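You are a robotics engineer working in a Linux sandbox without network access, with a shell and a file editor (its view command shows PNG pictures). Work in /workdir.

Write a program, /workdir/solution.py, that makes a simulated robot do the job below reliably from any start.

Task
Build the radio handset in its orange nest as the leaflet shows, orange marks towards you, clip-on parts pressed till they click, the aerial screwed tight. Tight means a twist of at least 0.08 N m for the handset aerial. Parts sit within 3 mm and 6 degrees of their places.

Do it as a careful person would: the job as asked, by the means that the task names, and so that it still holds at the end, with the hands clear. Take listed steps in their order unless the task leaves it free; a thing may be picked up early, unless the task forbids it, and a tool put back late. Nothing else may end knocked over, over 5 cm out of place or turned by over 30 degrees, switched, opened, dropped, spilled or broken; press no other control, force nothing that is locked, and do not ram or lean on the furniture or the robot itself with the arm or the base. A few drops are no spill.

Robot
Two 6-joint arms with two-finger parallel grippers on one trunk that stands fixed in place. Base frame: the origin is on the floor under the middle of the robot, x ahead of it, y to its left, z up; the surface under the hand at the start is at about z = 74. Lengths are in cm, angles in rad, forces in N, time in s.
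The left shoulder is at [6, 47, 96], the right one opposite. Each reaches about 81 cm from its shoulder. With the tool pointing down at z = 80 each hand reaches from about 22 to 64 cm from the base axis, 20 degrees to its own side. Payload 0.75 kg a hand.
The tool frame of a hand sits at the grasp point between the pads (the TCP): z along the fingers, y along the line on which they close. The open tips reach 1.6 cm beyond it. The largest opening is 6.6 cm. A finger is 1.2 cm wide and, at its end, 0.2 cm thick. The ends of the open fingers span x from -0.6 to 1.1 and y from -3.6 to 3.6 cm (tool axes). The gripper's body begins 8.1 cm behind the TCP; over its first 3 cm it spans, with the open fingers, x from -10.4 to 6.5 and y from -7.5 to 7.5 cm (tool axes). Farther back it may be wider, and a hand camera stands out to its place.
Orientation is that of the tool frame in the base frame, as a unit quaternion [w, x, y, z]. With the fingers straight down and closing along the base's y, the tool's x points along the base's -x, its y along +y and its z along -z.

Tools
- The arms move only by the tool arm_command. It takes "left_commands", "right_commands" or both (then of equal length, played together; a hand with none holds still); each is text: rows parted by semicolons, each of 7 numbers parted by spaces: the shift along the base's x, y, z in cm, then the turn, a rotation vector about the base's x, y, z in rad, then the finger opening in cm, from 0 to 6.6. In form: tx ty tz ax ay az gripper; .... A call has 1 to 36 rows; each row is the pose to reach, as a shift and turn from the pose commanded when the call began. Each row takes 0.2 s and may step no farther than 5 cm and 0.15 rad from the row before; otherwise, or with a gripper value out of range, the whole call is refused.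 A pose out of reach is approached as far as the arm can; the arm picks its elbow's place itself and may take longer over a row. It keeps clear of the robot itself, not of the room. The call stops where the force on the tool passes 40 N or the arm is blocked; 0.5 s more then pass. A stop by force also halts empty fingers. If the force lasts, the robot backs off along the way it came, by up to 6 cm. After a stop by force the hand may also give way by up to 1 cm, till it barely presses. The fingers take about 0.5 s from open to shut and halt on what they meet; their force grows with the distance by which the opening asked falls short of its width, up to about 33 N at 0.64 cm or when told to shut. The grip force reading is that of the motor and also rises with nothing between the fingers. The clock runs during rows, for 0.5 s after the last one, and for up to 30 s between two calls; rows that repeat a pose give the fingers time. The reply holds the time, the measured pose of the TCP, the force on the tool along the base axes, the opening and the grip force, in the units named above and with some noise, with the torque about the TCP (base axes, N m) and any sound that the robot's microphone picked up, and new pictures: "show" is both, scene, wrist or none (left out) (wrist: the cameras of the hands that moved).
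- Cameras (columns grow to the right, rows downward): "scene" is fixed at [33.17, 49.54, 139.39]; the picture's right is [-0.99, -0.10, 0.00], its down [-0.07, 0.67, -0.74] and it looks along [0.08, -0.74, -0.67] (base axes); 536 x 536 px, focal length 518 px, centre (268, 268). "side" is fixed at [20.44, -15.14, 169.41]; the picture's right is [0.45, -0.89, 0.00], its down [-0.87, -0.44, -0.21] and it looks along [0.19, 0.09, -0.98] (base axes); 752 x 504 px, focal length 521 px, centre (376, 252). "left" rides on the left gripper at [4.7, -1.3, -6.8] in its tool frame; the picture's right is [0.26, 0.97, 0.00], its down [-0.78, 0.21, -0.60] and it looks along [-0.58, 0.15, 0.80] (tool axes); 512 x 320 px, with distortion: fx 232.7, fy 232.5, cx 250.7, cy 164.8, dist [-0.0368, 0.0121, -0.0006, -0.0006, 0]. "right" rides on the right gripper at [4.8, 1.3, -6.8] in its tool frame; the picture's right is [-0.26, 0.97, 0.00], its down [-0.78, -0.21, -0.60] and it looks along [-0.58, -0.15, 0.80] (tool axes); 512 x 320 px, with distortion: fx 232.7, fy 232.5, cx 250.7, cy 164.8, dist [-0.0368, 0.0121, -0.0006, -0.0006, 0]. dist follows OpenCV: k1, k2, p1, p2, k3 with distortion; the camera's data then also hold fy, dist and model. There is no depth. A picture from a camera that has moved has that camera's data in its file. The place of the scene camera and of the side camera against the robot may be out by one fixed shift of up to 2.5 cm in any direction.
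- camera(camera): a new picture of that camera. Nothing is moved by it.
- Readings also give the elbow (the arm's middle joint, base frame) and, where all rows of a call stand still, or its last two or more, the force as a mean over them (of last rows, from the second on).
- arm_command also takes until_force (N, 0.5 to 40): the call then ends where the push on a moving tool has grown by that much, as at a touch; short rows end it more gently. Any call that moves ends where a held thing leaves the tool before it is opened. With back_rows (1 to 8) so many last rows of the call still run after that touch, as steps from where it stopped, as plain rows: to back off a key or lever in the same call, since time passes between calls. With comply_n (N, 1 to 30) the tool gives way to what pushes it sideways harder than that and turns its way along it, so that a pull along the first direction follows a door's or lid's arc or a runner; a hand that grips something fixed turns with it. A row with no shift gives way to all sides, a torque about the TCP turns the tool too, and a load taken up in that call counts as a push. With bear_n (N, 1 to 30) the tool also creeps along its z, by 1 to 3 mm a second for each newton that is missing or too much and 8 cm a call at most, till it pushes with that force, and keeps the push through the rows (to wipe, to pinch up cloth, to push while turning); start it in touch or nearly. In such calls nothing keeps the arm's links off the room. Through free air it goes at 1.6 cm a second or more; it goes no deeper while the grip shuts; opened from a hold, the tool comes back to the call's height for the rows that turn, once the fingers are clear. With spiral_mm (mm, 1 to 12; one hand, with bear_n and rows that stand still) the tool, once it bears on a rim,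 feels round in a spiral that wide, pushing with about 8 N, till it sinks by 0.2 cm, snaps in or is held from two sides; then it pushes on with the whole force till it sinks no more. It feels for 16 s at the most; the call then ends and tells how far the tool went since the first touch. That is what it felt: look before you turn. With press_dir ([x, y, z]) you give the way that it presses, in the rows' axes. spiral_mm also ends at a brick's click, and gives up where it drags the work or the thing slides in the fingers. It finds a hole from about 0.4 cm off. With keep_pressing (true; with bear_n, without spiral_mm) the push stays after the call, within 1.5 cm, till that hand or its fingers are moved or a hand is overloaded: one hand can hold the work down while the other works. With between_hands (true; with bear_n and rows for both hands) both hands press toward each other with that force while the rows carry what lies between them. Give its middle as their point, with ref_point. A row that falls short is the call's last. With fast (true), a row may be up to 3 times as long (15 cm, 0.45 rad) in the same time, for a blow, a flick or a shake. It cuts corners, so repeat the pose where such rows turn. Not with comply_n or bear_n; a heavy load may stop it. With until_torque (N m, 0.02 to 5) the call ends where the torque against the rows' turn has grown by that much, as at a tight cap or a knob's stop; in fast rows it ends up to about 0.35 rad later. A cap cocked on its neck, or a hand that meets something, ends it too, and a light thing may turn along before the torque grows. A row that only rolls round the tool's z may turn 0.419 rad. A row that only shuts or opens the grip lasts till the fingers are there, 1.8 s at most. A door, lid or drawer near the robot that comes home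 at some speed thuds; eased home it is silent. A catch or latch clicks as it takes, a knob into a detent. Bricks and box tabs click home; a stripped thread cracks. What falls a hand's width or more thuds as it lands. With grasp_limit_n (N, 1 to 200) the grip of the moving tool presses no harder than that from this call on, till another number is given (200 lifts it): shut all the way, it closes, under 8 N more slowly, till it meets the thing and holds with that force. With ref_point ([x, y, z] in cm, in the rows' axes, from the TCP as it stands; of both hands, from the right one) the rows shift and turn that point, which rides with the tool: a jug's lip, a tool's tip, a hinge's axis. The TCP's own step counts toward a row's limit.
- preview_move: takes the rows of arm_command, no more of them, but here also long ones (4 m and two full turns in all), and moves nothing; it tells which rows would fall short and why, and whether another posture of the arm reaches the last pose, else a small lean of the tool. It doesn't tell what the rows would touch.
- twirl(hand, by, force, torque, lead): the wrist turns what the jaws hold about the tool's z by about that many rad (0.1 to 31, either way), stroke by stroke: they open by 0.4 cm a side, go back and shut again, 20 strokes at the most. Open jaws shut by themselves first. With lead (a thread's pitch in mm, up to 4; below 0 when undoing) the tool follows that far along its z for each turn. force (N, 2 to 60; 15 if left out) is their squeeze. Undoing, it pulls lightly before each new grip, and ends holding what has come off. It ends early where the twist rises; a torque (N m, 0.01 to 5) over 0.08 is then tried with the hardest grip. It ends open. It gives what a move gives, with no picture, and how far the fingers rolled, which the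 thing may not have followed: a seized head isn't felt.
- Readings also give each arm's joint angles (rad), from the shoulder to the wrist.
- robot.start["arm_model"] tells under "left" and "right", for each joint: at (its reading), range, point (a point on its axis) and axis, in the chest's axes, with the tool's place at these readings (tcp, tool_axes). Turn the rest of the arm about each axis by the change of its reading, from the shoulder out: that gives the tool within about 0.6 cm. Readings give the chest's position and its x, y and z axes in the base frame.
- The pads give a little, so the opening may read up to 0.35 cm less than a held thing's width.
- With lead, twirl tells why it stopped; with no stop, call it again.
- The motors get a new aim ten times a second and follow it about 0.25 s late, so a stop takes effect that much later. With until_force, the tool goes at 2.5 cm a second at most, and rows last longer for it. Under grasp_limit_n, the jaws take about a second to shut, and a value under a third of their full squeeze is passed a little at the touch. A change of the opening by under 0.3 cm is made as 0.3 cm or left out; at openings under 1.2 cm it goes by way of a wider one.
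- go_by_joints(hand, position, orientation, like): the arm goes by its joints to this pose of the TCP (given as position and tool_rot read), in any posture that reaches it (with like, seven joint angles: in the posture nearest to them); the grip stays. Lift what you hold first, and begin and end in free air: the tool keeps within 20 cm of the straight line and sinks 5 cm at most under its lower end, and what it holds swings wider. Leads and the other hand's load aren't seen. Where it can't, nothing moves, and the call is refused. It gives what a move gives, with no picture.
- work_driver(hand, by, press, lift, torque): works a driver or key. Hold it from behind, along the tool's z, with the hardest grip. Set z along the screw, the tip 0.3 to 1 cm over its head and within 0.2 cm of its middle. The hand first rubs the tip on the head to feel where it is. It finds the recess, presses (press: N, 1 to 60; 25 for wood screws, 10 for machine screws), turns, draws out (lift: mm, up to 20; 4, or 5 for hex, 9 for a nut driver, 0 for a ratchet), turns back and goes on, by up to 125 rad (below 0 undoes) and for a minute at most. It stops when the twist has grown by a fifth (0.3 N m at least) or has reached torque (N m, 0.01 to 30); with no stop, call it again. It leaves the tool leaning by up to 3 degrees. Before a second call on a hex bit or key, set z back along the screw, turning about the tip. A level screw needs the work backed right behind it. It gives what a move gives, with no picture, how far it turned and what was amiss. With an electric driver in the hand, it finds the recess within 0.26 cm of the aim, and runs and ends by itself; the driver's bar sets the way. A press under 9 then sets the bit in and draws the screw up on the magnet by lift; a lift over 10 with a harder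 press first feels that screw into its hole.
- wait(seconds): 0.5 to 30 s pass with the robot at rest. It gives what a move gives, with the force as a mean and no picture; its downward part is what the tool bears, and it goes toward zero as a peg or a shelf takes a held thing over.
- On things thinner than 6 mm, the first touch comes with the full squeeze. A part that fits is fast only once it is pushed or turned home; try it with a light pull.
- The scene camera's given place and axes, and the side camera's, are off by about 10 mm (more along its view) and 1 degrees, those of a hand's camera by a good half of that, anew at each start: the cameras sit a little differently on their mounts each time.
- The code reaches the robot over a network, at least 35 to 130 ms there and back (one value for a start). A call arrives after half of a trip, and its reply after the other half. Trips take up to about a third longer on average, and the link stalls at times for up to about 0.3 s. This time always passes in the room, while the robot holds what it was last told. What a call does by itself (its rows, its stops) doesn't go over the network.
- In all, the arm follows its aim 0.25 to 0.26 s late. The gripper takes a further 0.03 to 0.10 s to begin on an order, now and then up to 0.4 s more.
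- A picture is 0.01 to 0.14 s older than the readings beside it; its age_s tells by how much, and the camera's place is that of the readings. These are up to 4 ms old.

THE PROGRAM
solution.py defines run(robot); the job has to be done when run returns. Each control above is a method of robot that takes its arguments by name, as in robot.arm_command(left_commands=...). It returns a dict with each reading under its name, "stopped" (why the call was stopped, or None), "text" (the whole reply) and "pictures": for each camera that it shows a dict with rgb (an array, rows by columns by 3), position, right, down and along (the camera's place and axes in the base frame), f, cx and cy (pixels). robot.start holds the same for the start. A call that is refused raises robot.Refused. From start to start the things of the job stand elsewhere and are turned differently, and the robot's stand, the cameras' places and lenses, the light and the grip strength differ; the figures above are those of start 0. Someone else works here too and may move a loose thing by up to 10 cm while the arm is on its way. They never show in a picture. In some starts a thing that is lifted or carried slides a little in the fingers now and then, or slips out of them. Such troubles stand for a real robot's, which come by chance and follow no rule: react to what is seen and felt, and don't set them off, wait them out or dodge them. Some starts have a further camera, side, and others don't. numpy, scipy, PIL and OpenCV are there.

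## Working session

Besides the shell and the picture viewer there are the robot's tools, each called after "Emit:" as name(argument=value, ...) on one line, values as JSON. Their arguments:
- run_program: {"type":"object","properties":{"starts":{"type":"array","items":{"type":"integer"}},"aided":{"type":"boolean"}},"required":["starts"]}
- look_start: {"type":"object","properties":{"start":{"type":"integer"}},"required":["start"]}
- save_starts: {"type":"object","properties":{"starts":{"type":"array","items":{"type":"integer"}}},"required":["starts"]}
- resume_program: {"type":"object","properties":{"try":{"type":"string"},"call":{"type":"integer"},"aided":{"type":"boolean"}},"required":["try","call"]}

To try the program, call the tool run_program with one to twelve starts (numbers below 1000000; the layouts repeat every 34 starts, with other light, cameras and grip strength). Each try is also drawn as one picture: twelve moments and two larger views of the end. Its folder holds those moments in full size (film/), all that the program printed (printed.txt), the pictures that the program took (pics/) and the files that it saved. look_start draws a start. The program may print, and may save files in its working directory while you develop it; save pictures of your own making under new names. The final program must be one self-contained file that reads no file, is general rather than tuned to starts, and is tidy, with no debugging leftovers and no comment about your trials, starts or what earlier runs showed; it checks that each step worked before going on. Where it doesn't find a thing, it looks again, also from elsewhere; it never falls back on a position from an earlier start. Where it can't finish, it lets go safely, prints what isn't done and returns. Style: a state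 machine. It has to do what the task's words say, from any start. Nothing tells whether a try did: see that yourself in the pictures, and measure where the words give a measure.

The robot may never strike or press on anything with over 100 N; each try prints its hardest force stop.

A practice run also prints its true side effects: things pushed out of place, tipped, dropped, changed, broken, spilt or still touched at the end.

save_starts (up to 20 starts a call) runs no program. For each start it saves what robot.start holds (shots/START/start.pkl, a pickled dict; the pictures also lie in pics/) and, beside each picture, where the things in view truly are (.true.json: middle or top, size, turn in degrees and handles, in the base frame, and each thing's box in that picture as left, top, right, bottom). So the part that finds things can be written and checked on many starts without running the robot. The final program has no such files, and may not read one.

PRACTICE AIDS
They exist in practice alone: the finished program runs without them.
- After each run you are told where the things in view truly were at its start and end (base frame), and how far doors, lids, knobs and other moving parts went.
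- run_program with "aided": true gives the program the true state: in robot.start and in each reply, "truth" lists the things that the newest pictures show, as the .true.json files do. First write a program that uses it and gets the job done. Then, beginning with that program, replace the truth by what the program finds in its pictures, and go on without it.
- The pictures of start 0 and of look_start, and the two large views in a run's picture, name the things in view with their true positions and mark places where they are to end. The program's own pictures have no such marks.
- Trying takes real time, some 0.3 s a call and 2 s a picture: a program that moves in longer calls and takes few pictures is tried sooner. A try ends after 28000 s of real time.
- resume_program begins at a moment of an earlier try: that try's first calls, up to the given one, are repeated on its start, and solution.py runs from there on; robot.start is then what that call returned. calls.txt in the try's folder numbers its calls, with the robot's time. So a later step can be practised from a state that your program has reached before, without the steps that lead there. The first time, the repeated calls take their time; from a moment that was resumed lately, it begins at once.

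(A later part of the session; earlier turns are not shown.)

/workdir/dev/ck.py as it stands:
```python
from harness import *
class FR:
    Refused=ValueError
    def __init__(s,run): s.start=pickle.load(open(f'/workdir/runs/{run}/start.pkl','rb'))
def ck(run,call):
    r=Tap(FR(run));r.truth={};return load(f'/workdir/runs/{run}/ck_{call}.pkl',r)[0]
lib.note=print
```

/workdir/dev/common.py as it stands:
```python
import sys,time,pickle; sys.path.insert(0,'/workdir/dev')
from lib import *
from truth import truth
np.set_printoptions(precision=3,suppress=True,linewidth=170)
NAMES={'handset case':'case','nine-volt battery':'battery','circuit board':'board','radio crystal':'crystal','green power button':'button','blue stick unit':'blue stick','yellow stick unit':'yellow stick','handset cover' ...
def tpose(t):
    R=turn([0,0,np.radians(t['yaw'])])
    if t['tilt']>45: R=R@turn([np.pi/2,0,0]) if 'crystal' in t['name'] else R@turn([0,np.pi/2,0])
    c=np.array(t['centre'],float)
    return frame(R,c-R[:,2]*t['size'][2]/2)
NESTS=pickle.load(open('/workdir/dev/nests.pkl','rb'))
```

```bash
cd /workdir; cat src/50_plan.py src/20_parts.py
```

```text
# ---------------------------------------------------------------- planning grasps

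PLAY, SEAT_PLAY, STANDOFF = 0.5, 0.3, 3.8
SKEWS = np.radians([0, -12, 12, -25, 25, -35, 35, -45, 45])
# For fingertips, fingers and body: the margin kept sideways, and the least and an ample height over things.
CLEARANCES = ((0.06, 0.1, 0.3), (0.35, 0.3, 1.0), (0.9, 0.6, 4.0))


@dataclass
class Grasp:
    """The tool's pose in a part's axes, the width between the pads, and what speaks against it."""
    pose: np.ndarray
    width: float
    hold: Hold
    cost: float


@cache
def grasps_of(part):
    """Ways to hold a part; most of those that its symmetry makes of them are left out."""
    grasps = []
    for hold in part.holds:
        spans, found = np.array(hold.spans), []
        width, middle = np.ptp(spans[hold.axis]), spans.mean(axis=1)
        spans[hold.axis] = middle[hold.axis]
        face = lattice(*spans, 0.1)
        area = np.prod(np.delete(np.ptp(spans, axis=1), hold.axis)) / len(face)
        sides, arc = ((1, -1), 360 / part.symmetry) if hold.axis == 2 or part.symmetry == 1 else ((1,), 360)
        for side, angle, point, depth in product(sides, np.radians(np.arange(0, arc, 7.5)), hold.points, (-0.2, 0.0, 0.2, 0.45, 0.8)):
            across = side * np.eye(3)[hold.axis]
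            forward = turn(angle * across) @ np.eye(3)[hold.axis - 1]
            rotation = np.c_[np.cross(across, forward), across, forward]
            pose = frame(rotation, point - rotation @ [PAD_X, 0, TIP - depth])
            x, _, z = apply(inverse(pose), face).T
            covered = area * ((z < TIP) & (z > 0) & (np.abs(x - PAD_X) < 0.5 + 0.25 * (TIP - z))).sum()
            if covered > 0.22:
                cost = hold.cost + 0.5 / covered + 0.12 * (point[0] - part.shape.centre[0]) ** 2
                found += [Grasp(spun(pose, yaw, middle), width, hold, cost) for yaw in hold.yaws]
        gripper = placed(np.array([grasp.pose for grasp in found]), np.vstack(gripper_points(width + 0.1, width + 2 * PLAY)))
        grasps += [grasp for grasp, touches in zip(found, part.shape.holds(gripper, grow=0.02).any(axis=1)) if not touches]
    return grasps


class Relief:
    """How high things stand over the table. Round the bench, leaflets and other kits are taken to rise, except up to where a part lies."""

    CELL, CORNER, CELLS = 0.125, np.array([12.0, -62.0]), np.array([640, 992])

    def __init__(self, nest, things, clearings):
        self.nest, self.level = nest, nest[2]
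        self.xs, self.ys = ((self.CORNER[k] + self.CELL * np.arange(self.CELLS[k])).astype(np.float32) for k in (0, 1))
        x, y = self.xs[:, None] - np.float32(nest[0]), self.ys - np.float32(nest[1])
        ground = np.maximum(np.clip(2 * (x - 15), 0, 27), np.clip(np.abs(y) - 34.5, 0, 9))
        for place, radius in clearings:
            if place[0] + radius > nest[0] + 15 or abs(place[1] - nest[1]) + radius > 34.5:
                away = np.hypot(np.maximum(0, self.xs[:, None] - np.float32(place[0])), self.ys - np.float32(place[1]))
                ground = np.minimum(ground, 2 * np.maximum(0, away - np.float32(radius)))
        self.heights, self.grown = ground + np.float32(self.level), {}
        for shape, pose in things:
            for corners in shape.corners:
                corners = apply(pose, corners)
                cells = self.cells(corners)
                low, high = cells.min(axis=0), cells.max(axis=0) + 1
                window = self.heights[low[0]:high[0], low[1]:high[1]]
                outline = cv2.convexHull((cells - low)[:, ::-1].astype(np.int32))
                np.maximum(window, cv2.fillConvexPoly(np.zeros_like(window), outline, float(corners[:, 2].max())), out=window)

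    def cells(self, points):
        return np.clip(((points[..., :2] - self.CORNER) / self.CELL).astype(int), 0, self.CELLS - 1)

    def height(self, points, margin):
        """How high the highest thing within the margin of each point stands."""
        if margin not in self.grown:
            size = 2 * int(np.ceil(margin / self.CELL)) + 1
            self.grown[margin] = cv2.dilate(self.heights, cv2.getStructuringElement(cv2.MORPH_ELLIPSE, (size, size)))
        cells = self.cells(points)
        return self.grown[margin][cells[..., 0], cells[..., 1]]

    def headroom(self, poses, points, margin):
        """For each pose, the least height of the points over all that lies within the margin of them."""
        points = placed(poses, points)
        return (points[..., 2] - self.height(points, margin)).min(axis=1)

    def crowding(self, tools, width, opening, slack=1.0, standoff=0.0):
        """What speaks against tool poses for want of room, also so far before them; without bound where there is none."""
        cost = np.zeros(len(tools))
        for points, (margin, least, ample) in zip(gripper_points(round(width, 1), round(opening, 1)), CLEARANCES):
            left = np.isfinite(cost)
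            room = self.headroom(tools[left], points, margin * slack)
            if ample > 1 and standoff:
                room = np.minimum(room, self.headroom(tools[left] @ shift(z=-standoff), points, margin * slack))
            cost[left] += np.where(room > least * slack, 3 * np.maximum(0, 1 - room / ample) ** 2, np.inf)
        return cost

    @cached_property
    def space(self):
        """How far each place on the bench is from its edge and from the nearest thing."""
        free = (self.heights < self.level + 0.1) & (self.xs[:, None] > self.nest[0] - 20.5) & (self.ys > self.nest[1] - 28)
        return self.CELL * cv2.distanceTransform(free.astype(np.uint8), cv2.DIST_L2, 5)


@dataclass
class Rating:
    """For a part at a pose, and for each hand and grasp: the cost of holding it so, the tool's pose and its opening."""
    pose: np.ndarray
    costs: np.ndarray
    tools: np.ndarray
    openings: np.ndarray


@dataclass
class Move:
    """One hand takes a part up with the tool at reach (the part's axes), and to the target with the tool at drop."""
    side: str
    grasp: Grasp
    reach: np.ndarray
    opening: float
    target: np.ndarray
    drop: np.ndarray
    cost: float


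class Planner:
    """Finds the cheapest chain of grasps that takes a part to its seat, by way of free places on the table if need be."""

    REGRASP = 7.0
    # Where parts are best laid down, and where else: x from the nest, y from the robot.
    HOMES = (((-13, 0), (-13, 16), (-13, -16)), ((-2, 22), (-2, -20), (-13, 28), (-13, -26)))

    def __init__(self, part, hands, slack=1.0, grasps=None):
        self.part, self.hands, self.slack, self.grasps = part, hands, slack, grasps or grasps_of(part)
        self.poses = np.array([grasp.pose for grasp in self.grasps])
        self.widths = np.array([grasp.width for grasp in self.grasps])
        self.costs = np.array([grasp.cost for grasp in self.grasps])
        self.firm = np.array([grasp.hold.firm for grasp in self.grasps])

    def rate(self, pose, relief, seat=False, skews=(0.0,)):
        """With skews, the fingers may also meet the part askew and turn it as they close."""
        turns = self.part.turns()
        tools = (pose @ turns)[:, None] @ self.poses
        pads = tools[..., :3, :3] @ [PAD_X, 0, TIP - 0.5] + tools[..., :3, 3]
        tools = np.concatenate([frame(turn(skew * Z)) @ tools for skew in skews])
        tools[..., :3, 3] = np.tile(pads, (len(skews), 1, 1)) - tools[..., :3, :3] @ [PAD_X, 0, TIP - 0.5]
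        skew = np.abs(np.repeat(skews, len(turns)))[:, None] + 0 * self.widths
        spans = self.widths / np.cos(skew) + 1.6 * np.tan(skew)
        possible = (np.abs(tools[..., 2, 1]) < 0.15) & (tools[..., 2, 2] < -0.5) & (spans < WIDEST - 0.6)
        possible &= self.firm | (not seat)
        openings = np.minimum(spans + 2 * (SEAT_PLAY if seat else PLAY * (0.5 + 0.5 * self.slack)), WIDEST)
        these = tools[possible]
        tilt = np.arcsin(these[:, 2, 0])
        joints, cost = map(np.array, zip(*(hand.postures(these, 6 if seat else 2) for hand in self.hands)))
        if self.part.caught:
            cost += 3 * np.abs(tilt) / np.maximum(np.sin(joints[..., 4]), 0.1)
        cost += np.where(tilt < 0, 4.0 if seat else 2.5, 2.0) * tilt ** 2 + 12 * skew[possible]
        for tool in self.part.mishaps:
            cost += 3 * (np.einsum('nij,ij->n', these[:, :3, :3], tool[:3, :3]) > 2.93) * (np.linalg.norm((these - tool)[:, :3, 3], axis=1) < 5)
        sizes = np.c_[np.broadcast_to(self.widths, possible.shape)[possible], openings[possible]]
        for size in np.unique(sizes, axis=0):
            left = (sizes == size).all(axis=1) & np.isfinite(cost).any(axis=0)
            cost[:, left] += relief.crowding(these[left], *size, self.slack, 0 if seat else STANDOFF)
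        costs = np.full((len(cost), *possible.shape), np.inf)
        costs[:, possible] = cost
        if self.part.caught:
            costs = sum(np.minimum(np.roll(costs, k, axis=1), np.inf if abs(k) < 2 else 15) for k in range(-3, 4)) / 7
        best = costs.argmin(axis=1), np.arange(len(self.grasps))
        return Rating(pose, costs.min(axis=1), tools[best], openings[best])

    def rate_askew(self, pose, relief):
        rating = self.rate(pose, relief, skews=SKEWS[:5])
        return rating if (rating.costs + self.costs).min() < 14 else self.rate(pose, relief, skews=SKEWS)

    def ease(self, pose, relief):
        """The least cost of taking the part up from this pose."""
        return (self.rate_askew(pose, relief).costs + self.costs).min()

    def stops(self, relief, homes, rests, height=0.0):
        """Ratings of the poses in which the part could be laid down, on the free places nearest to some homes."""
        part, poses = self.part, []
        places = relief.nest + lattice((-19, 12), (-26, 32), (0, 0), 1.0)
        block = lattice(*np.c_[part.shape.hull.min(axis=0), part.shape.hull.max(axis=0)], 1.5)
        ways = [np.hypot(places[:, 0] - max(relief.nest[0] + x, 31), places[:, 1] - y) for x, y in homes]
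        for rest in rests:
            for yaw in np.radians(range(0, 360 // part.symmetry if abs(rest[2, 2]) > 0.99 else 360, 15)):
                pose = part.resting(turn(yaw * Z) @ rest, height * Z)
                footprint = np.unique(apply(pose, block).round(1) * [1, 1, 0], axis=0)
                room = relief.space[tuple(relief.cells(places[:, None] + footprint).T)].min(axis=0)
                cost = np.where(room > 0.8, 4 * np.maximum(0, 2.8 - room), np.inf) + 10 * np.maximum(0, 28.5 - places[:, 0] - footprint[:, 0].min())
                poses += [shift(*places[k]) @ pose for k in {(cost + way).argmin() for way in ways} if np.isfinite(cost[k])]
        return [self.rate(pose, relief) for pose in poses]

    def link(self, source, target):
        costs = source.costs + target.costs + self.costs
        hand, index = best = np.unravel_index(costs.argmin(), costs.shape)
        return Move(self.hands[hand].side, self.grasps[index], inverse(source.pose) @ source.tools[best], source.openings[best],
                    target.pose, target.tools[best], costs[best])

    def chain(self, source, relief, seat, later=None):
        """The moves, or none where there is no way; given a later relief, the part is to wait on the table till then."""
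        last = self.rate(seat, later or relief, seat=True)
        chains = [] if later else [[self.link(self.rate(source, relief), last)]]
        if chains and chains[0][0].cost < self.REGRASP + 4:
            return chains[0]
        first = self.rate_askew(source, relief)
        if not np.isfinite(first.costs.min() + last.costs.min()):
            return []
        stops = []
        for homes in self.HOMES:
            stops += self.stops(relief, homes, self.part.rests[:2])
            heads, tails = [self.link(first, stop) for stop in stops], [self.link(stop, last) for stop in stops]
            chains += zip(heads, tails)
            if min(map(self.price, chains), default=np.inf) > 2 * self.REGRASP + 8:
                cheapest = [np.argsort([move.cost for move in moves])[:40] for moves in (heads, tails)]
                chains += [(heads[a], self.link(stops[a], stops[b]), tails[b]) for a, b in product(*cheapest)]
            if min(map(self.price, chains), default=np.inf) < first.costs.min() + last.costs.min() + 2 * self.REGRASP + 8:
                break
        best = min(chains, key=self.price, default=[])
        return list(best) if np.isfinite(self.price(best)) else []

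    def price(self, chain):
        return sum(move.cost for move in chain) + self.REGRASP * (len(chain) - 1) if chain else np.inf
# ---------------------------------------------------------------- the kit
# A part's own axes: x to the user's right, -y towards the user, z up from its underside.

NEST_TOP, CASE_FLOOR, CASE_TOP, BOARD_TOP, COVER_TOP, SHAFT_TOP = 0.5, 0.32, 1.1, 1.18, 3.18, 2.6
STICK_X, STUD, LENS_PIN, BUTTON_PIN, SOCKET = 4.2, (0, 1.5), (-1.3, -1.4), (1.1, -1.3), (0, 1.1)
UPRIGHT, ON_SIDE, ON_EDGE, UPSIDE_DOWN = np.eye(3), turn(np.pi / 2 * X), turn(np.pi / 2 * Y), turn(np.pi * X)
ROUND, THREAD = 24, 6 * np.pi
FULL_SQUEEZE = 200.0


def nest_shape():
    shape = Shape().box((-9.15, 9.15), (-4.35, 4.35), (0, NEST_TOP), 'orange')
    fence = (NEST_TOP, NEST_TOP + 0.27)
    for i in (-1, 1):
        shape.box((i * 7.05, i * 7.44), (-3.35, 3.35), fence, 'plain', 0.6)
        for j in (-1, 1):
            shape.box((i * 4.56, i * 7.05), (j * 2.95, j * 3.35), fence, 'plain', 0.6)
            shape.disc(i * 8.51, j * 3.7, NEST_TOP, 0.28, 'screw')
    return shape.dot('orange', Z, *product((-8, 0, 8), (-2, 2), [NEST_TOP]))


def marked(shape, half, low, high):
    outline = [(-half, -2.91, low), (half, -2.91, low), (half, -2.91, high), (-half, -2.91, high)]
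    return shape.patch(outline, -Y, 'orange').dot('orange', -Y, *product((-1, 0, 1), [-2.91], [(low + high) / 2]))


def case_shape():
    floor, top = CASE_FLOOR, CASE_TOP
    shape = Shape().outline((-7, 7), (-2.9, 2.9), (0, top), 'dark').box((-4.72, 4.72), (-2.9, 2.9), (0, floor), None)
    shape.box((-4.72, 4.72), (-2.63, 2.63), (floor, top), 'plain', hollow=True)
    shape.rim(0, 0, 2.45, 1.34, 0.22, (floor, floor + 0.27), 'plain', 0.6)
    for k in (-1, 1):
        shape.box((k * 4.72, k * 7), (-2.9, 2.9), (0, top), None).box((-4.72, 4.72), (k * 2.63, k * 2.9), (floor, top), None)
        shape.box((k * 6.5, k * 6.66), (-2.56, 2.56), (top, top + 0.34), 'plain')
        shape.lathe(k * 5.62, 1.1, [(0.29, top), (0.29, top + 0.33)], 'light')
        shape.dot('light', Z, (k * 5.62, 1.1, top + 0.33)).dot('dark', Z, (k * 5.62, -1.1, top), (k * 3.7, 0, floor))
    return marked(shape.dot('dark', Y, *product((-1, 0, 1), [2.9], [0.7])), 2.02, 0.38, 1.06)


def battery_shape():
    shape = Shape().box((-2.34, 2.06), (-1.25, 1.25), (0.07, 1.66), 'orange', 0.5)
    terminals = Shape().lathe(-0.85, 0.62, [(0.35, 2.03), (0.35, 2.4)], 'plain').lathe(-0.85, -0.62, [(0.27, 2.03), (0.27, 2.4)], 'plain')
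    shape.add(terminals, frame(ON_EDGE)).dot('orange', Z, *product((-2, 1.7), (-0.9, 0.9), [1.67]))
    return shape.dot('orange', -X, *product([-2.4], (-0.62, 0.62), [0.85])).dot('orange', -Z, (0, 0, 0.03)).dot(
        'orange', Y, (0, 1.27, 0.85)).dot('orange', -Y, (0, -1.27, 0.85))


def board_shape():
    top = BOARD_TOP
    shape = Shape().box((-6.4, 6.4), (-2.3, 2.3), (top - 0.16, top), 'green')
    for k, paint in ((-1, 'blue'), (1, 'yellow')):
        shape.rim(k * STICK_X, 0, 1.365, 1.365, 0.195, (top, top + 0.29), paint)
        shape.box((k * 4.84, k * 6.4), (-2.25, 2.25), (0, top - 0.16), 'plain')
        shape.dot(paint, Z, *product((k * STICK_X - 1.45, k * STICK_X + 1.45), (-1.45, 1.45), [top + 0.27]))
    shape.rim(*SOCKET, 0.675, 0.42, 0.22, (top, top + 0.33), 'dark')
    shape.lathe(*BUTTON_PIN, [(0.3, top), (0.3, top + 0.28)], 'dark')
    return shape.dot('green', Z, *product((-STICK_X, -1.8, 1.8, STICK_X), (-0.5, 0.5), [top]))


def crystal_shape():
    """A mirror-like can with rounded edges: only the flats that face the eye stand out, the broad ones soonest."""
    shape, outer, flat = Shape().box((-0.63, 0.63), (-0.38, 0.38), (0.02, 1.38), None), (0.65, 0.4, 0.7), (0.57, 0.32, 0.595)
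    for axis, side in product(range(3), (-1, 1)):
        normal, u, v = side * np.eye(3)[axis], *(np.eye(3)[k] * flat[k] for k in (axis - 1, axis - 2))
        shape.patch(0.7 * Z + outer[axis] * normal + [u + v, u - v, -u - v, v - u], normal, 'plain', 0.2 if axis == 1 else 0.4)
    return shape


def stick_shape(paint):
    shape = Shape().box((-1.29, 1.29), (-1.29, 1.29), (0, 1.26), paint, 0.6).lathe(0, 0, [(0.93, 1.26), (0.5, 1.94)], 'dark', 0.5)
    shape.lathe(0, 0, [(0.46, 1.94), (0.46, SHAFT_TOP)], 'plain', 0.5).lathe(0, 0, [(0.3, SHAFT_TOP), (0.3, 3.06)], 'plain', 0.5)
    for out in (X, Y, -X, -Y):
        shape.dot(paint, out, 1.3 * out + 0.6 * Z).dot('dark', unit(out + 0.5 * Z), 0.73 * out + 1.6 * Z)
    return shape.dot(paint, -Z, (0, 0, 0))


def cover_shape():
    top = COVER_TOP
    shape = Shape().box((-7, 7), (-2.9, 2.9), (0, top), 'plain')
    for x, y, radius in ((-STICK_X, 0, 1.075), (STICK_X, 0, 1.075), (*BUTTON_PIN, 0.7)):
        shape.disc(x, y, top, radius, 'dark').dot('dark', Z, (x, y, top))
    shape.lathe(*LENS_PIN, [(0.29, top), (0.29, top + 0.3)], 'dark').lathe(*STUD, [(0.2, top), (0.2, top + 0.8)], 'plain')
    shape.dot('light', Z, (-1.1, 1.3, top), (1.3, 1.4, top), (-6.2, 0, top), (6.2, 0, top))
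    return marked(shape, 1.78, 0.04, 0.66)


def knob_shape(profile, paint, bore):
    radius, height = profile[0][0], profile[-1][1]
    shape = Shape().lathe(0, 0, profile, paint, 0).disc(0, 0, 0, bore, 'dark', -Z)
    for out in (X, Y, -X, -Y):
        shape.dot(paint, out, radius * out + 0.4 * height * Z)
        shape.dot(paint, Z, 0.1 * out + height * Z)
    return shape


def aerial_shape():
    shape = Shape().lathe(0, 0, [(0.97, 0), (0.97, 1.92), (0.28, 2.62)], 'dark', 0)
    shape.lathe(0, 0, [(0.28, 2.62), (0.28, 8.14)], 'dark', 0).lathe(0, 0, [(0.39, 8.14), (0.39, 8.85)], 'dark', 0)
    for out in (X, Y, -X, -Y):
        shape.dot('dark', out, 0.95 * out + Z, 0.28 * out + 5 * Z, 0.37 * out + 8.5 * Z)
    return shape.dot('dark', Z, 8.95 * Z)


@dataclass
class Hold:
    """Two opposite faces to pinch: the axis that joins them, the box between them, and points to pinch at.

    A hold that is not firm only serves to shift the part; one with yaws may be turned so about the upright through it.
    """
    axis: int
    spans: tuple
    points: list
    cost: float = 0.0
    squeeze: float = FULL_SQUEEZE
    firm: bool = True
    yaws: tuple = (0.0,)


class Body:
    """A rigid thing that looks alike in so many turns, with its pose on its carrier: the floor (None), the nest or a hand."""

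    def __init__(self, name, shape, symmetry, rests):
        self.name, self.shape, self.symmetry, self.rests = name, shape, symmetry, rests
        self.carrier = self.local = None
        self.fitted = False
        self.faint = self.ends_alike = name == 'crystal'
        self.clear_share = 0.7 if self.faint else 0.58

    @property
    def known(self):
        return self.local is not None

    @property
    def pose(self):
        return self.local if self.carrier is None else self.carrier.pose @ self.local

    @property
    def middle(self):
        return apply(self.pose, self.shape.centre)

    def correct(self, step):
        if self.known:
            self.local = nudge(self.local, step)

    def about_middle(self, rotation):
        return frame(rotation, self.shape.centre - rotation @ self.shape.centre)

    def turns(self, count=None):
        """The changes of pose that make no difference, as far as is known."""
        turns = [frame(turn(angle * Z)) for angle in np.linspace(0, 2 * np.pi, count or self.symmetry, endpoint=False)]
        return np.array(turns + [self.about_middle(UPSIDE_DOWN) @ pose for pose in turns if self.ends_alike])

    def looks(self):
        """The changes of pose that a camera cannot tell."""
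        if self.name == 'crystal':
            return np.array([self.about_middle(turn(k * np.pi / 2 * Y) @ side) for k in range(4) for side in (UPRIGHT, UPSIDE_DOWN)])
        return self.turns(360 if self.symmetry == ROUND else None)

    def nearest(self, pose, like, by_looks=False):
        """Of the poses that are the same as this one, that which is turned least from like."""
        poses = pose @ (self.looks() if by_looks or self.symmetry == ROUND else self.turns())
        return poses[np.einsum('nij,ij->n', poses[:, :3, :3], like[:3, :3]).argmax()]

    def alike(self, pose, other):
        step = gap(self.nearest(pose, other, by_looks=True), other)
        return np.linalg.norm(step[:3]) < 0.2 and np.linalg.norm(step[3:]) < 0.8

    def resting(self, rotation, place):
        """The pose with this rotation in which the thing stands on a point."""
        offset = rotation @ self.shape.centre
        offset[2] = (self.shape.hull @ rotation[2]).min()
        return frame(rotation, place - offset)


class Part(Body):
    """A part of the kit. It meets its host from entry above its seat on; its joint is loose, a clip or a thread.

    A part with slack can slide so far from its seat along its own x.
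    """

    def __init__(self, name, shape, host, seat, entry, symmetry, rests, holds, joint='clip', slack=0.0):
        super().__init__(name, shape, symmetry, rests)
        self.host, self.seat, self.entry, self.holds, self.joint, self.slack = host, seat, entry, holds, joint, slack
        self.last_seen, self.turned, self.mishaps = None, 0.0, []
        self.sure = self.doubted = self.caught = False


def kit():
    """The parts in the leaflet's order."""
    ledge = NEST_TOP + CASE_TOP
    deck, roof = ledge + BOARD_TOP, ledge + COVER_TOP
    tumbling = (UPRIGHT, ON_SIDE, UPSIDE_DOWN)

    def along(xs, z):
        return [(x, 0, z) for x in xs]

    def round_hold(radius, low, high, x=0.0, y=0.0, **more):
        return Hold(1, ((x - 0.25, x + 0.25), (y - radius, y + radius), (low, high)),
                    [(x, y, z) for z in np.linspace(low, high, int((high - low) / 0.35) + 2)[1:-1]], **more)

    def stick(paint, x):
        return Part(f'{paint} stick', stick_shape(paint), 'board', shift(x, 0, deck), 0.4, 4, (ON_SIDE, UPRIGHT),
                    [Hold(1, ((-1.3, 1.3), (-1.3, 1.3), (0, 1.25)), along((0,), 0.6) + along((-0.5, 0, 0.5), 0.9)),
                     Hold(2, ((-0.3, 0.3), (-0.3, 0.3), (0, 3.06)), along((0,), 1.5), 4.0, firm=False)])

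    def cap(paint, x):
        return Part(f'{paint} cap', knob_shape([(0.88, 0), (0.88, 1.13), (0.76, 1.36)], paint, 0.35), f'{paint} stick',
                    shift(x, 0, deck + SHAFT_TOP), 0.55, ROUND, tumbling, [round_hold(0.9, 0, 1.2)])

    return [
        Part('case', case_shape(), 'nest', shift(0, 0, NEST_TOP), 0.3, 1, (UPRIGHT,),
             [Hold(1, ((-7, 7), (-2.9, 2.9), (0, CASE_TOP)), along((-3, -1.5, 0, 1.5, 3), 0.6))], 'loose'),
        Part('battery', battery_shape(), 'case', shift(-0.05, 0, NEST_TOP + CASE_FLOOR + 0.05), 0.3, 1, (UPRIGHT, ON_SIDE),
             [Hold(1, ((-2.4, 2.0), (-1.3, 1.3), (0.1, 1.6)), along((-1, 0, 1), 0.9)),
              Hold(0, ((-2.4, 2.4), (-1.0, 1.0), (0.5, 1.2)), along((0,), 0.85), 3.0, firm=False),
              Hold(2, ((-2.4, 2.0), (-1.2, 1.2), (0, 1.7)), along((0,), 0.85), 1.0)], 'loose', 0.4),
        Part('board', board_shape(), 'case', shift(0, 0, ledge), 0.4, 1, (UPRIGHT,),
             [Hold(1, ((-6.4, 6.4), (-2.3, 2.3), (0.85, 1.4)), along((-3, -1.5, 0, 1.5, 3), 1.13))]),
        Part('crystal', crystal_shape(), 'board', shift(*SOCKET, deck), 0.4, 2, (ON_SIDE, UPRIGHT),
             [Hold(0, ((-0.65, 0.65), (-0.4, 0.4), (0, 1.4)), along((0,), 0.7) + along((0,), 1.0)),
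              Hold(1, ((-0.65, 0.65), (-0.4, 0.4), (0, 1.4)), along((0,), 0.7) + along((0,), 1.0)),
              Hold(2, ((-0.65, 0.65), (-0.4, 0.4), (0, 1.4)), along((0,), 0.7))]),
        Part('button', knob_shape([(0.585, 0), (0.585, 2.26), (0.43, 2.48)], 'green', 0.38), 'board', shift(*BUTTON_PIN, deck),
             0.4, ROUND, (ON_SIDE, UPRIGHT, UPSIDE_DOWN), [round_hold(0.6, 0, 2.2)]),
        stick('blue', -STICK_X), stick('yellow', STICK_X),
        Part('cover', cover_shape(), 'board', shift(0, 0, ledge), 0.4, 1, (UPRIGHT,),
             [Hold(1, ((-7, 7), (-2.9, 2.9), (0, COVER_TOP)), along((-5, -3, -1.5, 0, 1.5, 3, 5), 2.0), squeeze=11.0),
              round_hold(0.2, COVER_TOP, COVER_TOP + 0.8, *STUD, cost=5.0, firm=False, yaws=np.radians(range(0, 180, 30)))]),
        Part('aerial', aerial_shape(), 'cover', shift(*STUD, roof), 0.8, ROUND, (UPRIGHT, ON_SIDE),
             [round_hold(0.95, 0, 1.95), round_hold(0.28, 3.2, 5.0, cost=3.0, firm=False)], 'thread'),
        Part('lens', knob_shape([(0.585, 0), (0.585, 0.85), (0.48, 1.13), (0.2, 1.33)], 'red', 0.35), 'cover', shift(*LENS_PIN, roof),
             0.4, ROUND, tumbling, [round_hold(0.6, 0, 1.0)]),
        cap('blue', -STICK_X), cap('yellow', STICK_X)]
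```

```bash
cd /workdir; ls runs | tail -12; ls runs/049_start128; grep -n "" runs/049_start128/replies.txt | sed -n 1,3p | cut -c1-600; cat dev/harness.py
```

```text
044_start97
045_start90
046_start90
047_start10
048_start122
048_start127
049_start103
049_start107
049_start111
049_start114
049_start128
049_start130
bat.txt
calls.txt
ck_0.pkl
ck_102.pkl
ck_104.pkl
ck_112.pkl
ck_114.pkl
ck_122.pkl
ck_124.pkl
ck_136.pkl
ck_139.pkl
ck_140.pkl
ck_148.pkl
ck_149.pkl
ck_152.pkl
ck_164.pkl
ck_166.pkl
ck_168.pkl
ck_169.pkl
ck_177.pkl
ck_178.pkl
ck_181.pkl
ck_194.pkl
ck_197.pkl
ck_205.pkl
ck_207.pkl
ck_208.pkl
ck_210.pkl
ck_211.pkl
ck_213.pkl
ck_22.pkl
ck_221.pkl
ck_222.pkl
ck_223.pkl
ck_23.pkl
ck_237.pkl
ck_238.pkl
ck_241.pkl
ck_248.pkl
ck_263.pkl
ck_269.pkl
ck_272.pkl
ck_279.pkl
ck_28.pkl
ck_298.pkl
ck_305.pkl
ck_307.pkl
ck_314.pkl
ck_316.pkl
ck_32.pkl
ck_322.pkl
ck_324.pkl
ck_331.pkl
ck_35.pkl
ck_350.pkl
ck_356.pkl
ck_358.pkl
ck_36.pkl
ck_366.pkl
ck_380.pkl
ck_386.pkl
ck_388.pkl
ck_396.pkl
ck_398.pkl
ck_405.pkl
ck_410.pkl
ck_412.pkl
ck_419.pkl
ck_42.pkl
ck_424.pkl
ck_46.pkl
ck_49.pkl
ck_50.pkl
ck_56.pkl
ck_62.pkl
ck_65.pkl
ck_68.pkl
ck_74.pkl
ck_79.pkl
ck_86.pkl
ck_92.pkl
ck_94.pkl
film
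film.png
notes.txt
pics
printed.txt
replies.txt
solution.py
start.pkl
v006.pkl
v007.pkl
v009.pkl
v011.pkl
v012.pkl
v013.pkl
v014.pkl
v015.pkl
v017.pkl
v018.pkl
v020.pkl
v021.pkl
v022.pkl
v023.pkl
v024.pkl
v028.pkl
v029.pkl
v030.pkl
v035.pkl
v036.pkl
v038.pkl
v042.pkl
v043.pkl
v049.pkl
v050.pkl
v052.pkl
v056.pkl
v058.pkl
v059.pkl
v065.pkl
v067.pkl
v068.pkl
v069.pkl
v074.pkl
v075.pkl
v079.pkl
v080.pkl
v087.pkl
v088.pkl
v092.pkl
v093.pkl
v094.pkl
v095.pkl
v102.pkl
v103.pkl
v104.pkl
v105.pkl
v112.pkl
v113.pkl
v114.pkl
v115.pkl
v122.pkl
v123.pkl
v124.pkl
v125.pkl
v126.pkl
v127.pkl
v128.pkl
v129.pkl
v131.pkl
v132.pkl
v133.pkl
v134.pkl
v135.pkl
v136.pkl
v138.pkl
v139.pkl
v140.pkl
v141.pkl
v148.pkl
v150.pkl
v151.pkl
v152.pkl
v153.pkl
v154.pkl
v155.pkl
v156.pkl
v157.pkl
v158.pkl
v159.pkl
v161.pkl
v162.pkl
v163.pkl
v164.pkl
v166.pkl
v167.pkl
v168.pkl
v169.pkl
v170.pkl
v177.pkl
v179.pkl
v180.pkl
v181.pkl
v182.pkl
v183.pkl
v184.pkl
v185.pkl
v186.pkl
v187.pkl
v188.pkl
v189.pkl
v191.pkl
v192.pkl
v193.pkl
v194.pkl
v196.pkl
v197.pkl
v198.pkl
v205.pkl
v206.pkl
v207.pkl
v208.pkl
v209.pkl
v210.pkl
v211.pkl
v212.pkl
v213.pkl
v214.pkl
v215.pkl
v216.pkl
v217.pkl
v218.pkl
v219.pkl
v220.pkl
v224.pkl
v225.pkl
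v226.pkl
v227.pkl
v228.pkl
v229.pkl
v230.pkl
v231.pkl
v232.pkl
v233.pkl
v235.pkl
v236.pkl
v237.pkl
v238.pkl
v239.pkl
v241.pkl
v242.pkl
v248.pkl
v249.pkl
v264.pkl
v265.pkl
v269.pkl
v270.pkl
v271.pkl
v272.pkl
v273.pkl
v279.pkl
v280.pkl
v295.pkl
v301.pkl
v305.pkl
v306.pkl
v307.pkl
v308.pkl
v314.pkl
v315.pkl
v318.pkl
v322.pkl
v323.pkl
v324.pkl
v325.pkl
v331.pkl
v332.pkl
v347.pkl
v352.pkl
v356.pkl
v357.pkl
v358.pkl
v360.pkl
v366.pkl
v367.pkl
v382.pkl
v386.pkl
v387.pkl
v388.pkl
v389.pkl
v396.pkl
v397.pkl
v398.pkl
v399.pkl
v405.pkl
v406.pkl
v410.pkl
v411.pkl
v412.pkl
v413.pkl
v419.pkl
v420.pkl
v424.pkl
1:# 1 go_by_joints {'hand': 'left', 'position': [31.84622225864778, 15.444272675526083, 107.10984131215142], 'like': [0.8841124524392252, 0.16546394471530343, 0.0, 1.3232317020201552, 0.0015775887017277803, 1.6490375355047426, 0.881], 'orientation': [0.0006184459227358876, 0.0016193927936157635, 0.999996517738076, -0.0019898752077463413]} 
2:t: 2.6
3:left_position: [31.82, 15.43, 106.13]
import sys,os; sys.path.insert(0,'/workdir/dev')
from common import *
import lib,traceback,builtins
def _note(*w):
    with open('notes.txt','a') as f: print(*w,file=f)
lib.note=note=_note
lib.print=lambda *w:(_note('>>',*w),builtins.print(*w) if 'fitted.' not in w[0] else None)
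class Tap:
    def __init__(s,robot,n=0,start=None): s._r=robot;s.n=n;s.start=start or robot.start;s.Refused=robot.Refused;s.truth={};s.t=0;s.grab(robot.start)
    def grab(s,r):
        s.t=r.get('t',s.t)
        for t in r.get('truth') or []:
            if t['name'] in NAMES: s.truth[NAMES[t['name']]]=t
    def __getattr__(s,k):
        f=getattr(s._r,k)
        def g(**a):
            try: r=f(**a)
            except s.Refused as e: s.n+=1;note('   REFUSED',e);raise
            s.n+=1;s.grab(r)
            with open('replies.txt','a') as f_: print('#',s.n,k,{x:y for x,y in a.items() if 'commands' not in x},'\n'+'\n'.join(l for l in r['text'].split('\n') if not l.startswith(('chest','truth')))[:1500],file=f_)
            with open('bat.txt','a') as f_:
                tr={NAMES.get(t['name']):t for t in r.get('truth') or []}
                if 'case' in tr: print(s.n,round(s.t,1),k[:4],*[(*tr[n]['centre'],tr[n]['yaw'],tr[n]['tilt']) for n in('case','battery') if n in tr],file=f_)
            if r.get('stopped'): note('   STOP',r['stopped'][:90])
            if r.get('heard'): note('   HEARD',r['heard'])
            return r
        return g
SHAPES={'nest':nest_shape(),**{p.name:p.shape for p in kit()}}
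def save(job,step,tag):
    ids={id(b.shape):b.name for b in job.scene.named.values()};ids[id(job.robot)]='robot';ids.update({id(h.arm.reply):'reply' for h in job.worker.hands.values()})
    class P(pickle.Pickler):
        def persistent_id(s,o): return ids.get(id(o))
    with open(f'ck_{tag}.pkl','wb') as f: P(f).dump((job,step.name,job.robot.truth))
def load(path,robot):
    class U(pickle.Unpickler):
        def persistent_load(s,k): return robot if k=='robot' else robot._r.start if k=='reply' else SHAPES[k]
    job,step,tr=U(open(path,'rb')).load()
    for p in [Body('nest',SHAPES['nest'],2,(UPRIGHT,)),*kit()]:
        b=job.scene.named[p.name]
        for k,v in p.__dict__.items():
            if k in('seat','entry','holds','slack','faint','clear_share') or k not in b.__dict__: b.__dict__[k]=v
    job.__dict__.setdefault('recoveries',0);job.__dict__.setdefault('tight',False);job.__dict__.setdefault('dead_ends',0);job.__dict__.setdefault('failed_picks',0);job.scene.nest.fitted=True;job.__dict__.setdefault('unclipped',[]);[h.arm.__dict__.setdefault('popped',False) for h in job.worker.hands.values()]
    robot.truth={**tr,**robot.truth};return job,Step[step]
TAP=[None]
_take=Scene.take_in
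def take_in(self,view,only=None):
    pri={b.name:view.sees(b) for b in self.others(view,None)}
    m=_take(self,view,only)
    if TAP[0]:
        pickle.dump(dict(joints=view.joints,side=view.hand.side,mount=view.hand.calibration.mount,width=view.width,cam=view.pose,prior=pri,post={b.name:view.sees(b) for b in self.others(view,None)},merits={b.name:x for b,x in m.items()},held=view.hand.load and view.hand.load.name,meta=view.meta),open('v%03d.pkl'%view.call,'wb'))
        note('   [v%03d]'%view.call)
    return m
Scene.take_in=take_in
_init=HandView.__init__
def init(self,picture,hand,width): _init(self,picture,hand,width);self.meta={k:v for k,v in picture.items() if k!='rgb'};self.call=TAP[0].n if TAP[0] else 0
HandView.__init__=init
def versus(job):
    out=[]
    for p in job.scene.parts:
        t=job.robot.truth.get(p.name)
        if t and p.known: out.append('%s %s'%(p.name,(p.middle-t['centre']).round(1)))
        else: out.append(p.name+' ?')
    note('   vs truth',' '.join(out))
def play(robot,run=None,call=0,until=None,step=None):
    if run:
        src=f'/workdir/runs/{run}';robot=Tap(robot,call,pickle.load(open(src+'/start.pkl','rb')));job,at=load(f'{src}/ck_{call}.pkl',robot)
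    else:
        robot=Tap(robot);job,at=Job(robot),Step.SURVEY
    step=Step[step] if step else at
    pickle.dump(robot.start,open('start.pkl','wb'));TAP[0]=robot
    while step is not Step.DONE:
        if step.name!='CHOOSE': note('==',step.name,job.part.name if job.part else '','call',robot.n,'t',round(robot.t),'cpu',round(time.process_time()))
        if step.name not in('PLAN','VERIFY'): save(job,step,robot.n)
        if until and until(job,step): break
        before=step
        try: step=job.advance(step)
        except Exception: note(traceback.format_exc());builtins.print('CRASH',traceback.format_exc()[-200:]);return
        if before.name=='SURVEY': versus(job)
        if before.name=='VERIFY' and (t:=robot.truth.get(job.part.name)): note('   truth',t['centre'],t['yaw'],t['tilt'])
```

```bash
cd /workdir; awk '/^# 95 /,/^# 101 /' runs/049_start128/replies.txt | grep -v "^left" | cut -c1-250; grep -n "call 8[0-9]\|call 9[0-9]\|call 1[0-2][0-9]" runs/049_start128/notes.txt | head -30; sed -n '/call 86/,/call 112/p' runs/049_start128/notes.txt | cut -c1-200 | head -60
```

```text
# 95 arm_command {'show': 'wrist'} 
t: 426.9
right_position: [30.08, -12.84, 80.86]
right_tool_rot: [0.114, 0.89, -0.34, 0.281]
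right_wrist_force: [0.8, 1.4, 2.7]
right_ft_torque: [-0.13, 0.08, -0.05]
right_width: 1.97
right_gripper_force: 0.0
right_joint angles: [1.215, 0.621, 0.0, 1.67, -0.613, 1.19, -0.864]
right_elbow: [13.8, -26.09, 116.89]
right hand out of reach, approached as far as the arm can: row 10 (row 10: the arm would meet the robot's body; short by 1.8 cm and 0.0 rad)
right joints allow a turn about the tool's z of: [3.84, 0.0]
# 96 arm_command {} 
t: 430.8
right_position: [31.22, -14.3, 78.3]
right_tool_rot: [0.118, 0.89, -0.339, 0.282]
right_wrist_force: [0.4, 3.6, 3.3]
right_ft_torque: [-0.15, 0.07, -0.02]
right_width: 1.97
right_gripper_force: 0.1
right_joint angles: [1.18, 0.661, 0.0, 1.709, -0.648, 1.121, -0.843]
right_elbow: [14.8, -25.62, 116.0]
right joints allow a turn about the tool's z of: [3.84, 0.0]
# 97 arm_command {} 
t: 433.0
right_position: [31.67, -14.61, 76.64]
right_tool_rot: [0.115, 0.89, -0.342, 0.28]
right_wrist_force: [-2.5, -5.6, 4.0]
right_ft_torque: [-0.11, 0.06, -0.04]
right_width: 1.97
right_gripper_force: 0.1
right_joint angles: [1.166, 0.695, 0.0, 1.714, -0.663, 1.077, -0.817]
right_elbow: [15.41, -25.2, 115.19]
right joints allow a turn about the tool's z of: [3.84, -0.175]
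# 98 arm_command {} 
t: 433.8
right_position: [31.7, -14.59, 76.65]
right_tool_rot: [0.114, 0.889, -0.343, 0.28]
right_wrist_force: [-3.6, -8.6, 1.7]
right_ft_torque: [0.04, 0.1, 0.09]
right_width: 1.97
right_gripper_force: 0.0
right_joint angles: [1.166, 0.695, 0.0, 1.714, -0.665, 1.077, -0.815]
right_elbow: [15.41, -25.2, 115.19]
right joints allow a turn about the tool's z of: [3.84, -0.175]
# 99 arm_command {} 
t: 434.6
right_position: [31.66, -14.65, 75.95]
right_tool_rot: [0.115, 0.89, -0.342, 0.28]
right_wrist_force: [-3.0, -6.8, 3.9]
right_ft_torque: [-0.09, 0.04, -0.08]
right_width: 1.97
right_gripper_force: 0.0
right_joint angles: [1.166, 0.71, 0.0, 1.712, -0.667, 1.066, -0.808]
right_elbow: [15.49, -24.89, 114.8]
right joints allow a turn about the tool's z of: [3.84, -0.175]
# 100 arm_command {'grasp_limit_n': 200.0} 
t: 435.6
right_position: [31.79, -14.48, 75.94]
right_tool_rot: [0.111, 0.89, -0.341, 0.281]
right_wrist_force: [-1.9, -3.1, 2.5]
right_mean force: [-1.87, -2.45, 2.45]
right_ft_torque: [-0.15, 0.06, 0.01]
right_width: 0.0
right_gripper_force: 24.8
right_joint angles: [1.166, 0.712, 0.0, 1.71, -0.674, 1.059, -0.805]
right_elbow: [15.49, -24.89, 114.8]
right joints allow a turn about the tool's z of: [3.84, -0.175]
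# 101 arm_command {'grasp_limit_n': 200.0} 
160:== TURN_OVER crystal call 86 t 382 cpu 180
168:== LOCATE crystal call 92 t 400 cpu 188
175:== PLAN crystal call 94 t 411 cpu 194
177:== PICK crystal call 94 t 411 cpu 203
185:== RECOVER crystal call 102 t 438 cpu 207
186:== LOCATE crystal call 102 t 438 cpu 208
193:== PLAN crystal call 104 t 451 cpu 213
195:== PICK crystal call 104 t 451 cpu 227
203:== RECOVER crystal call 112 t 481 cpu 231
204:== LOCATE crystal call 112 t 481 cpu 232
211:== PLAN crystal call 114 t 491 cpu 237
213:== PICK crystal call 114 t 491 cpu 251
221:== RECOVER crystal call 122 t 522 cpu 255
222:== LOCATE crystal call 122 t 522 cpu 255
229:== PLAN crystal call 124 t 532 cpu 260
232:== SEARCH crystal call 124 t 532 cpu 274
== TURN_OVER crystal call 86 t 382 cpu 180
   [v087]
   see nest:0.81 board:0.73 case:0.72 cover:0.86 crystal:0.76 | [ 0.01  0.   -0.   -0.   -0.01 -0.11]
   [v088]
   see nest:0.75 button:0.94 yellow stick:0.80 board:0.72 case:0.58 blue stick:0.88 blue cap:0.92 crystal:0.69 | [ 0.01 -0.    0.    0.    0.05 -0.1 ]
   miss [-0.07  0.   -0.23]
   [v092]
   see board:0.61 nest:0.50 button:0.86 yellow stick:0.84 blue cap:0.93 case:0.61 crystal:0.68 blue stick:0.77 | [ 0.   -0.02 -0.    0.08 -0.05 -0.3 ]
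== LOCATE crystal call 92 t 400 cpu 188
   [v093]
   see blue stick:0.83 crystal:0.75 | [ 0.    0.01 -0.   -0.03 -0.    0.2 ]
   inspect crystal 0.75 0.62 0.62 [-0.01 -3.12 -0.02  0.02 -0.09  1.63]
   [v094]
   see nest:0.72 blue stick:0.82 blue cap:0.99 case:0.34 yellow cap:0.99 cover:0.85 button:0.98 crystal:0.79 board:0.61 | [-0.    0.01 -0.    0.08 -0.04  0.07]
   inspect crystal 0.79 0.72 0.72 [ 0.01 -1.55 -0.    0.87  0.12  1.03]
== PLAN crystal call 94 t 411 cpu 194
   plan crystal [('right', 10.0, -53)]
== PICK crystal call 94 t 411 cpu 203
   [v095]
   see nest:0.83 board:0.75 case:0.70 button:0.86 blue cap:0.97 crystal:0.77 | [-0.    0.   -0.   -0.01 -0.    0.05]
   miss [-0.08 -0.14  0.93]
   width 0.0 of 1.3 miss [0.07 0.04 0.91] 24.8
   [v102]
   see nest:0.80 case:0.65 board:0.71 button:0.85 blue cap:0.99 crystal:0.78 | [-0.01  0.    0.    0.02 -0.04 -0.01]
>> Setback in PICK: the fingers did not close on the crystal
== RECOVER crystal call 102 t 438 cpu 207
== LOCATE crystal call 102 t 438 cpu 208
   [v103]
   see nest:0.67 yellow stick:0.86 blue stick:0.90 case:0.36 cover:0.84 board:0.43 blue cap:0.97 button:0.95 crystal:0.81 | [ 0.01 -0.    0.    0.04 -0.09 -0.04]
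   inspect crystal 0.81 0.66 0.66 [ 0.02 -3.12 -0.01  0.09 -0.11  1.36]
   [v104]
   see yellow cap:0.98 blue cap:0.98 button:0.97 crystal:0.74 blue stick:0.82 | [ 0.    0.   -0.    0.01  0.01 -0.  ]
   inspect crystal 0.74 0.73 0.73 [ 0.    1.57  0.01 -0.59 -0.03  0.66]
== PLAN crystal call 104 t 451 cpu 213
   plan crystal [('right', 1.8, 0), ('right', 8.4, 45)]
== PICK crystal call 104 t 451 cpu 227
   [v105]
   see nest:0.65 case:0.67 board:0.44 button:0.82 crystal:0.75 | [-0.01 -0.   -0.    0.03  0.02 -0.06]
   miss [0.07 0.08 1.01]
   width 0.0 of 1.3 miss [0.08 0.09 1.  ] 24.7
   [v112]
   see nest:0.76 button:0.87 case:0.81 board:0.84 blue cap:0.93 crystal:0.84 | [ 0.01  0.01 -0.   -0.01 -0.05  0.09]
>> Setback in PICK: the fingers did not close on the crystal
== RECOVER crystal call 112 t 481 cpu 231
```

```bash
cd /workdir; awk '/^# 105 /,/^# 111 /' runs/049_start128/replies.txt | grep -v "^left\|elbow\|torque\|gripper_force\|allow" | cut -c1-250; grep -h "out of reach" runs/04[4-9]*/replies.txt | sed 's/row [0-9]*//g; s/[0-9.]* cm/X cm/g; s/[0-9.]* rad/X rad/' | cut -c1-200 | sort | uniq -c | sort -rn | head; cat dev/tt.py; python3 dev/tt.py 049_start128 crystal 86 124
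```

```text
# 105 arm_command {'show': 'wrist'} 
t: 470.0
right_position: [33.5, -15.77, 82.06]
right_tool_rot: [0.001, 0.359, 0.933, 0.024]
right_wrist_force: [2.1, 0.8, 2.1]
right_width: 1.9
right_joint angles: [0.841, 0.414, 0.0, 1.845, 0.023, 0.836, 1.56]
# 106 arm_command {} 
t: 473.5
right_position: [33.56, -15.76, 79.2]
right_tool_rot: [0.001, 0.358, 0.933, 0.025]
right_wrist_force: [1.1, 1.7, 3.2]
right_width: 1.9
right_joint angles: [0.841, 0.478, 0.0, 1.859, 0.023, 0.759, 1.557]
# 107 arm_command {} 
t: 475.7
right_position: [33.41, -15.88, 77.26]
right_tool_rot: [0.001, 0.358, 0.933, 0.021]
right_wrist_force: [-2.4, -3.2, 2.7]
right_width: 1.9
right_joint angles: [0.841, 0.52, 0.0, 1.866, 0.023, 0.716, 1.557]
# 108 arm_command {} 
t: 476.5
right_position: [33.49, -15.67, 77.33]
right_tool_rot: [0.002, 0.36, 0.933, 0.024]
right_wrist_force: [-4.0, -6.9, 2.7]
right_width: 1.9
right_joint angles: [0.843, 0.522, 0.0, 1.861, 0.023, 0.712, 1.562]
# 109 arm_command {} 
t: 477.3
right_position: [33.6, -15.55, 76.94]
right_tool_rot: [0.003, 0.36, 0.933, 0.028]
right_wrist_force: [-3.5, -4.4, 2.0]
right_width: 1.9
right_joint angles: [0.843, 0.532, 0.0, 1.861, 0.023, 0.696, 1.562]
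# 110 arm_command {'grasp_limit_n': 200.0} 
t: 478.3
right_position: [33.61, -15.54, 76.93]
right_tool_rot: [0.003, 0.36, 0.933, 0.028]
right_wrist_force: [-2.5, -4.8, 2.8]
right_mean force: [-3.2, -4.01, 3.16]
right_width: 0.0
right_joint angles: [0.843, 0.532, 0.0, 1.861, 0.023, 0.695, 1.562]
# 111 arm_command {'grasp_limit_n': 200.0} 
      6 right hand out of reach, approached as far as the arm can:  (: the arm would meet the robot's body; short by X cm and X rad)
      3 right hand out of reach, approached as far as the arm can:  (: joint 5 at its end (1 is at the shoulder); short by X cm and X rad)
# tt.py RUN part [from to] : truth of a part at each checkpoint
import sys,glob,re,pickle
from ck import *
run,name=sys.argv[1:3];a,b=map(int,sys.argv[3:5]) if len(sys.argv)>3 else (0,9999);last=None
for f in sorted(glob.glob(f'/workdir/runs/{run}/ck_*.pkl'),key=lambda f:int(re.findall(r'ck_(\d+)',f)[0])):
    c=int(re.findall(r'ck_(\d+)',f)[0])
    if not a<=c<=b: continue
    job=ck(run,c);t=job.robot.truth.get(name);p=job.scene.named[name]
    class U(pickle.Unpickler):
        def persistent_load(s,k): return None
    step=U(open(f,'rb')).load()[1]
    if t: print(c,step,t['centre'],t['yaw'],t['tilt'],'| belief',p.known and (p.middle-t['centre']).round(2),p.known and p.pose[:3,2].round(2),p.known and round(np.degrees(heading(p.pose))),'alike' if p.ends_alike else '')
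86 TURN_OVER [47.7, -3.0, 77.7] -90.0 180 | belief [-0.88 -0.09  0.16] [-0.01  0.01 -1.  ] -90 alike
92 LOCATE [33.6, -16.0, 74.4] -135.0 90 | belief [-0.69 -0.43  0.3 ] [-0.7   0.72 -0.  ] -136 
94 PICK [33.6, -16.0, 74.4] -135.0 90 | belief [-0.95 -0.28  0.19] [-0.71  0.7  -0.  ] -135 
102 LOCATE [33.6, -16.0, 74.4] -135.0 90 | belief [-0.98 -0.25  0.1 ] [-0.72  0.7   0.01] -134 
104 PICK [33.6, -16.0, 74.4] -135.0 90 | belief [-0.98 -0.3  -0.05] [-0.71  0.7  -0.  ] -134 
112 LOCATE [33.6, -16.0, 74.4] -135.0 90 | belief [-1.03 -0.28 -0.08] [-0.72  0.69 -0.01] -134 
114 PICK [33.6, -16.0, 74.4] -135.0 90 | belief [-1.03 -0.27 -0.07] [-0.72  0.69 -0.02] -134 
122 LOCATE [33.6, -16.0, 74.4] -135.0 90 | belief [-1.05 -0.3  -0.09] [-0.72  0.69 -0.02] -134 
124 SEARCH [33.6, -16.0, 74.4] -135.0 90 | belief False False False alike
```

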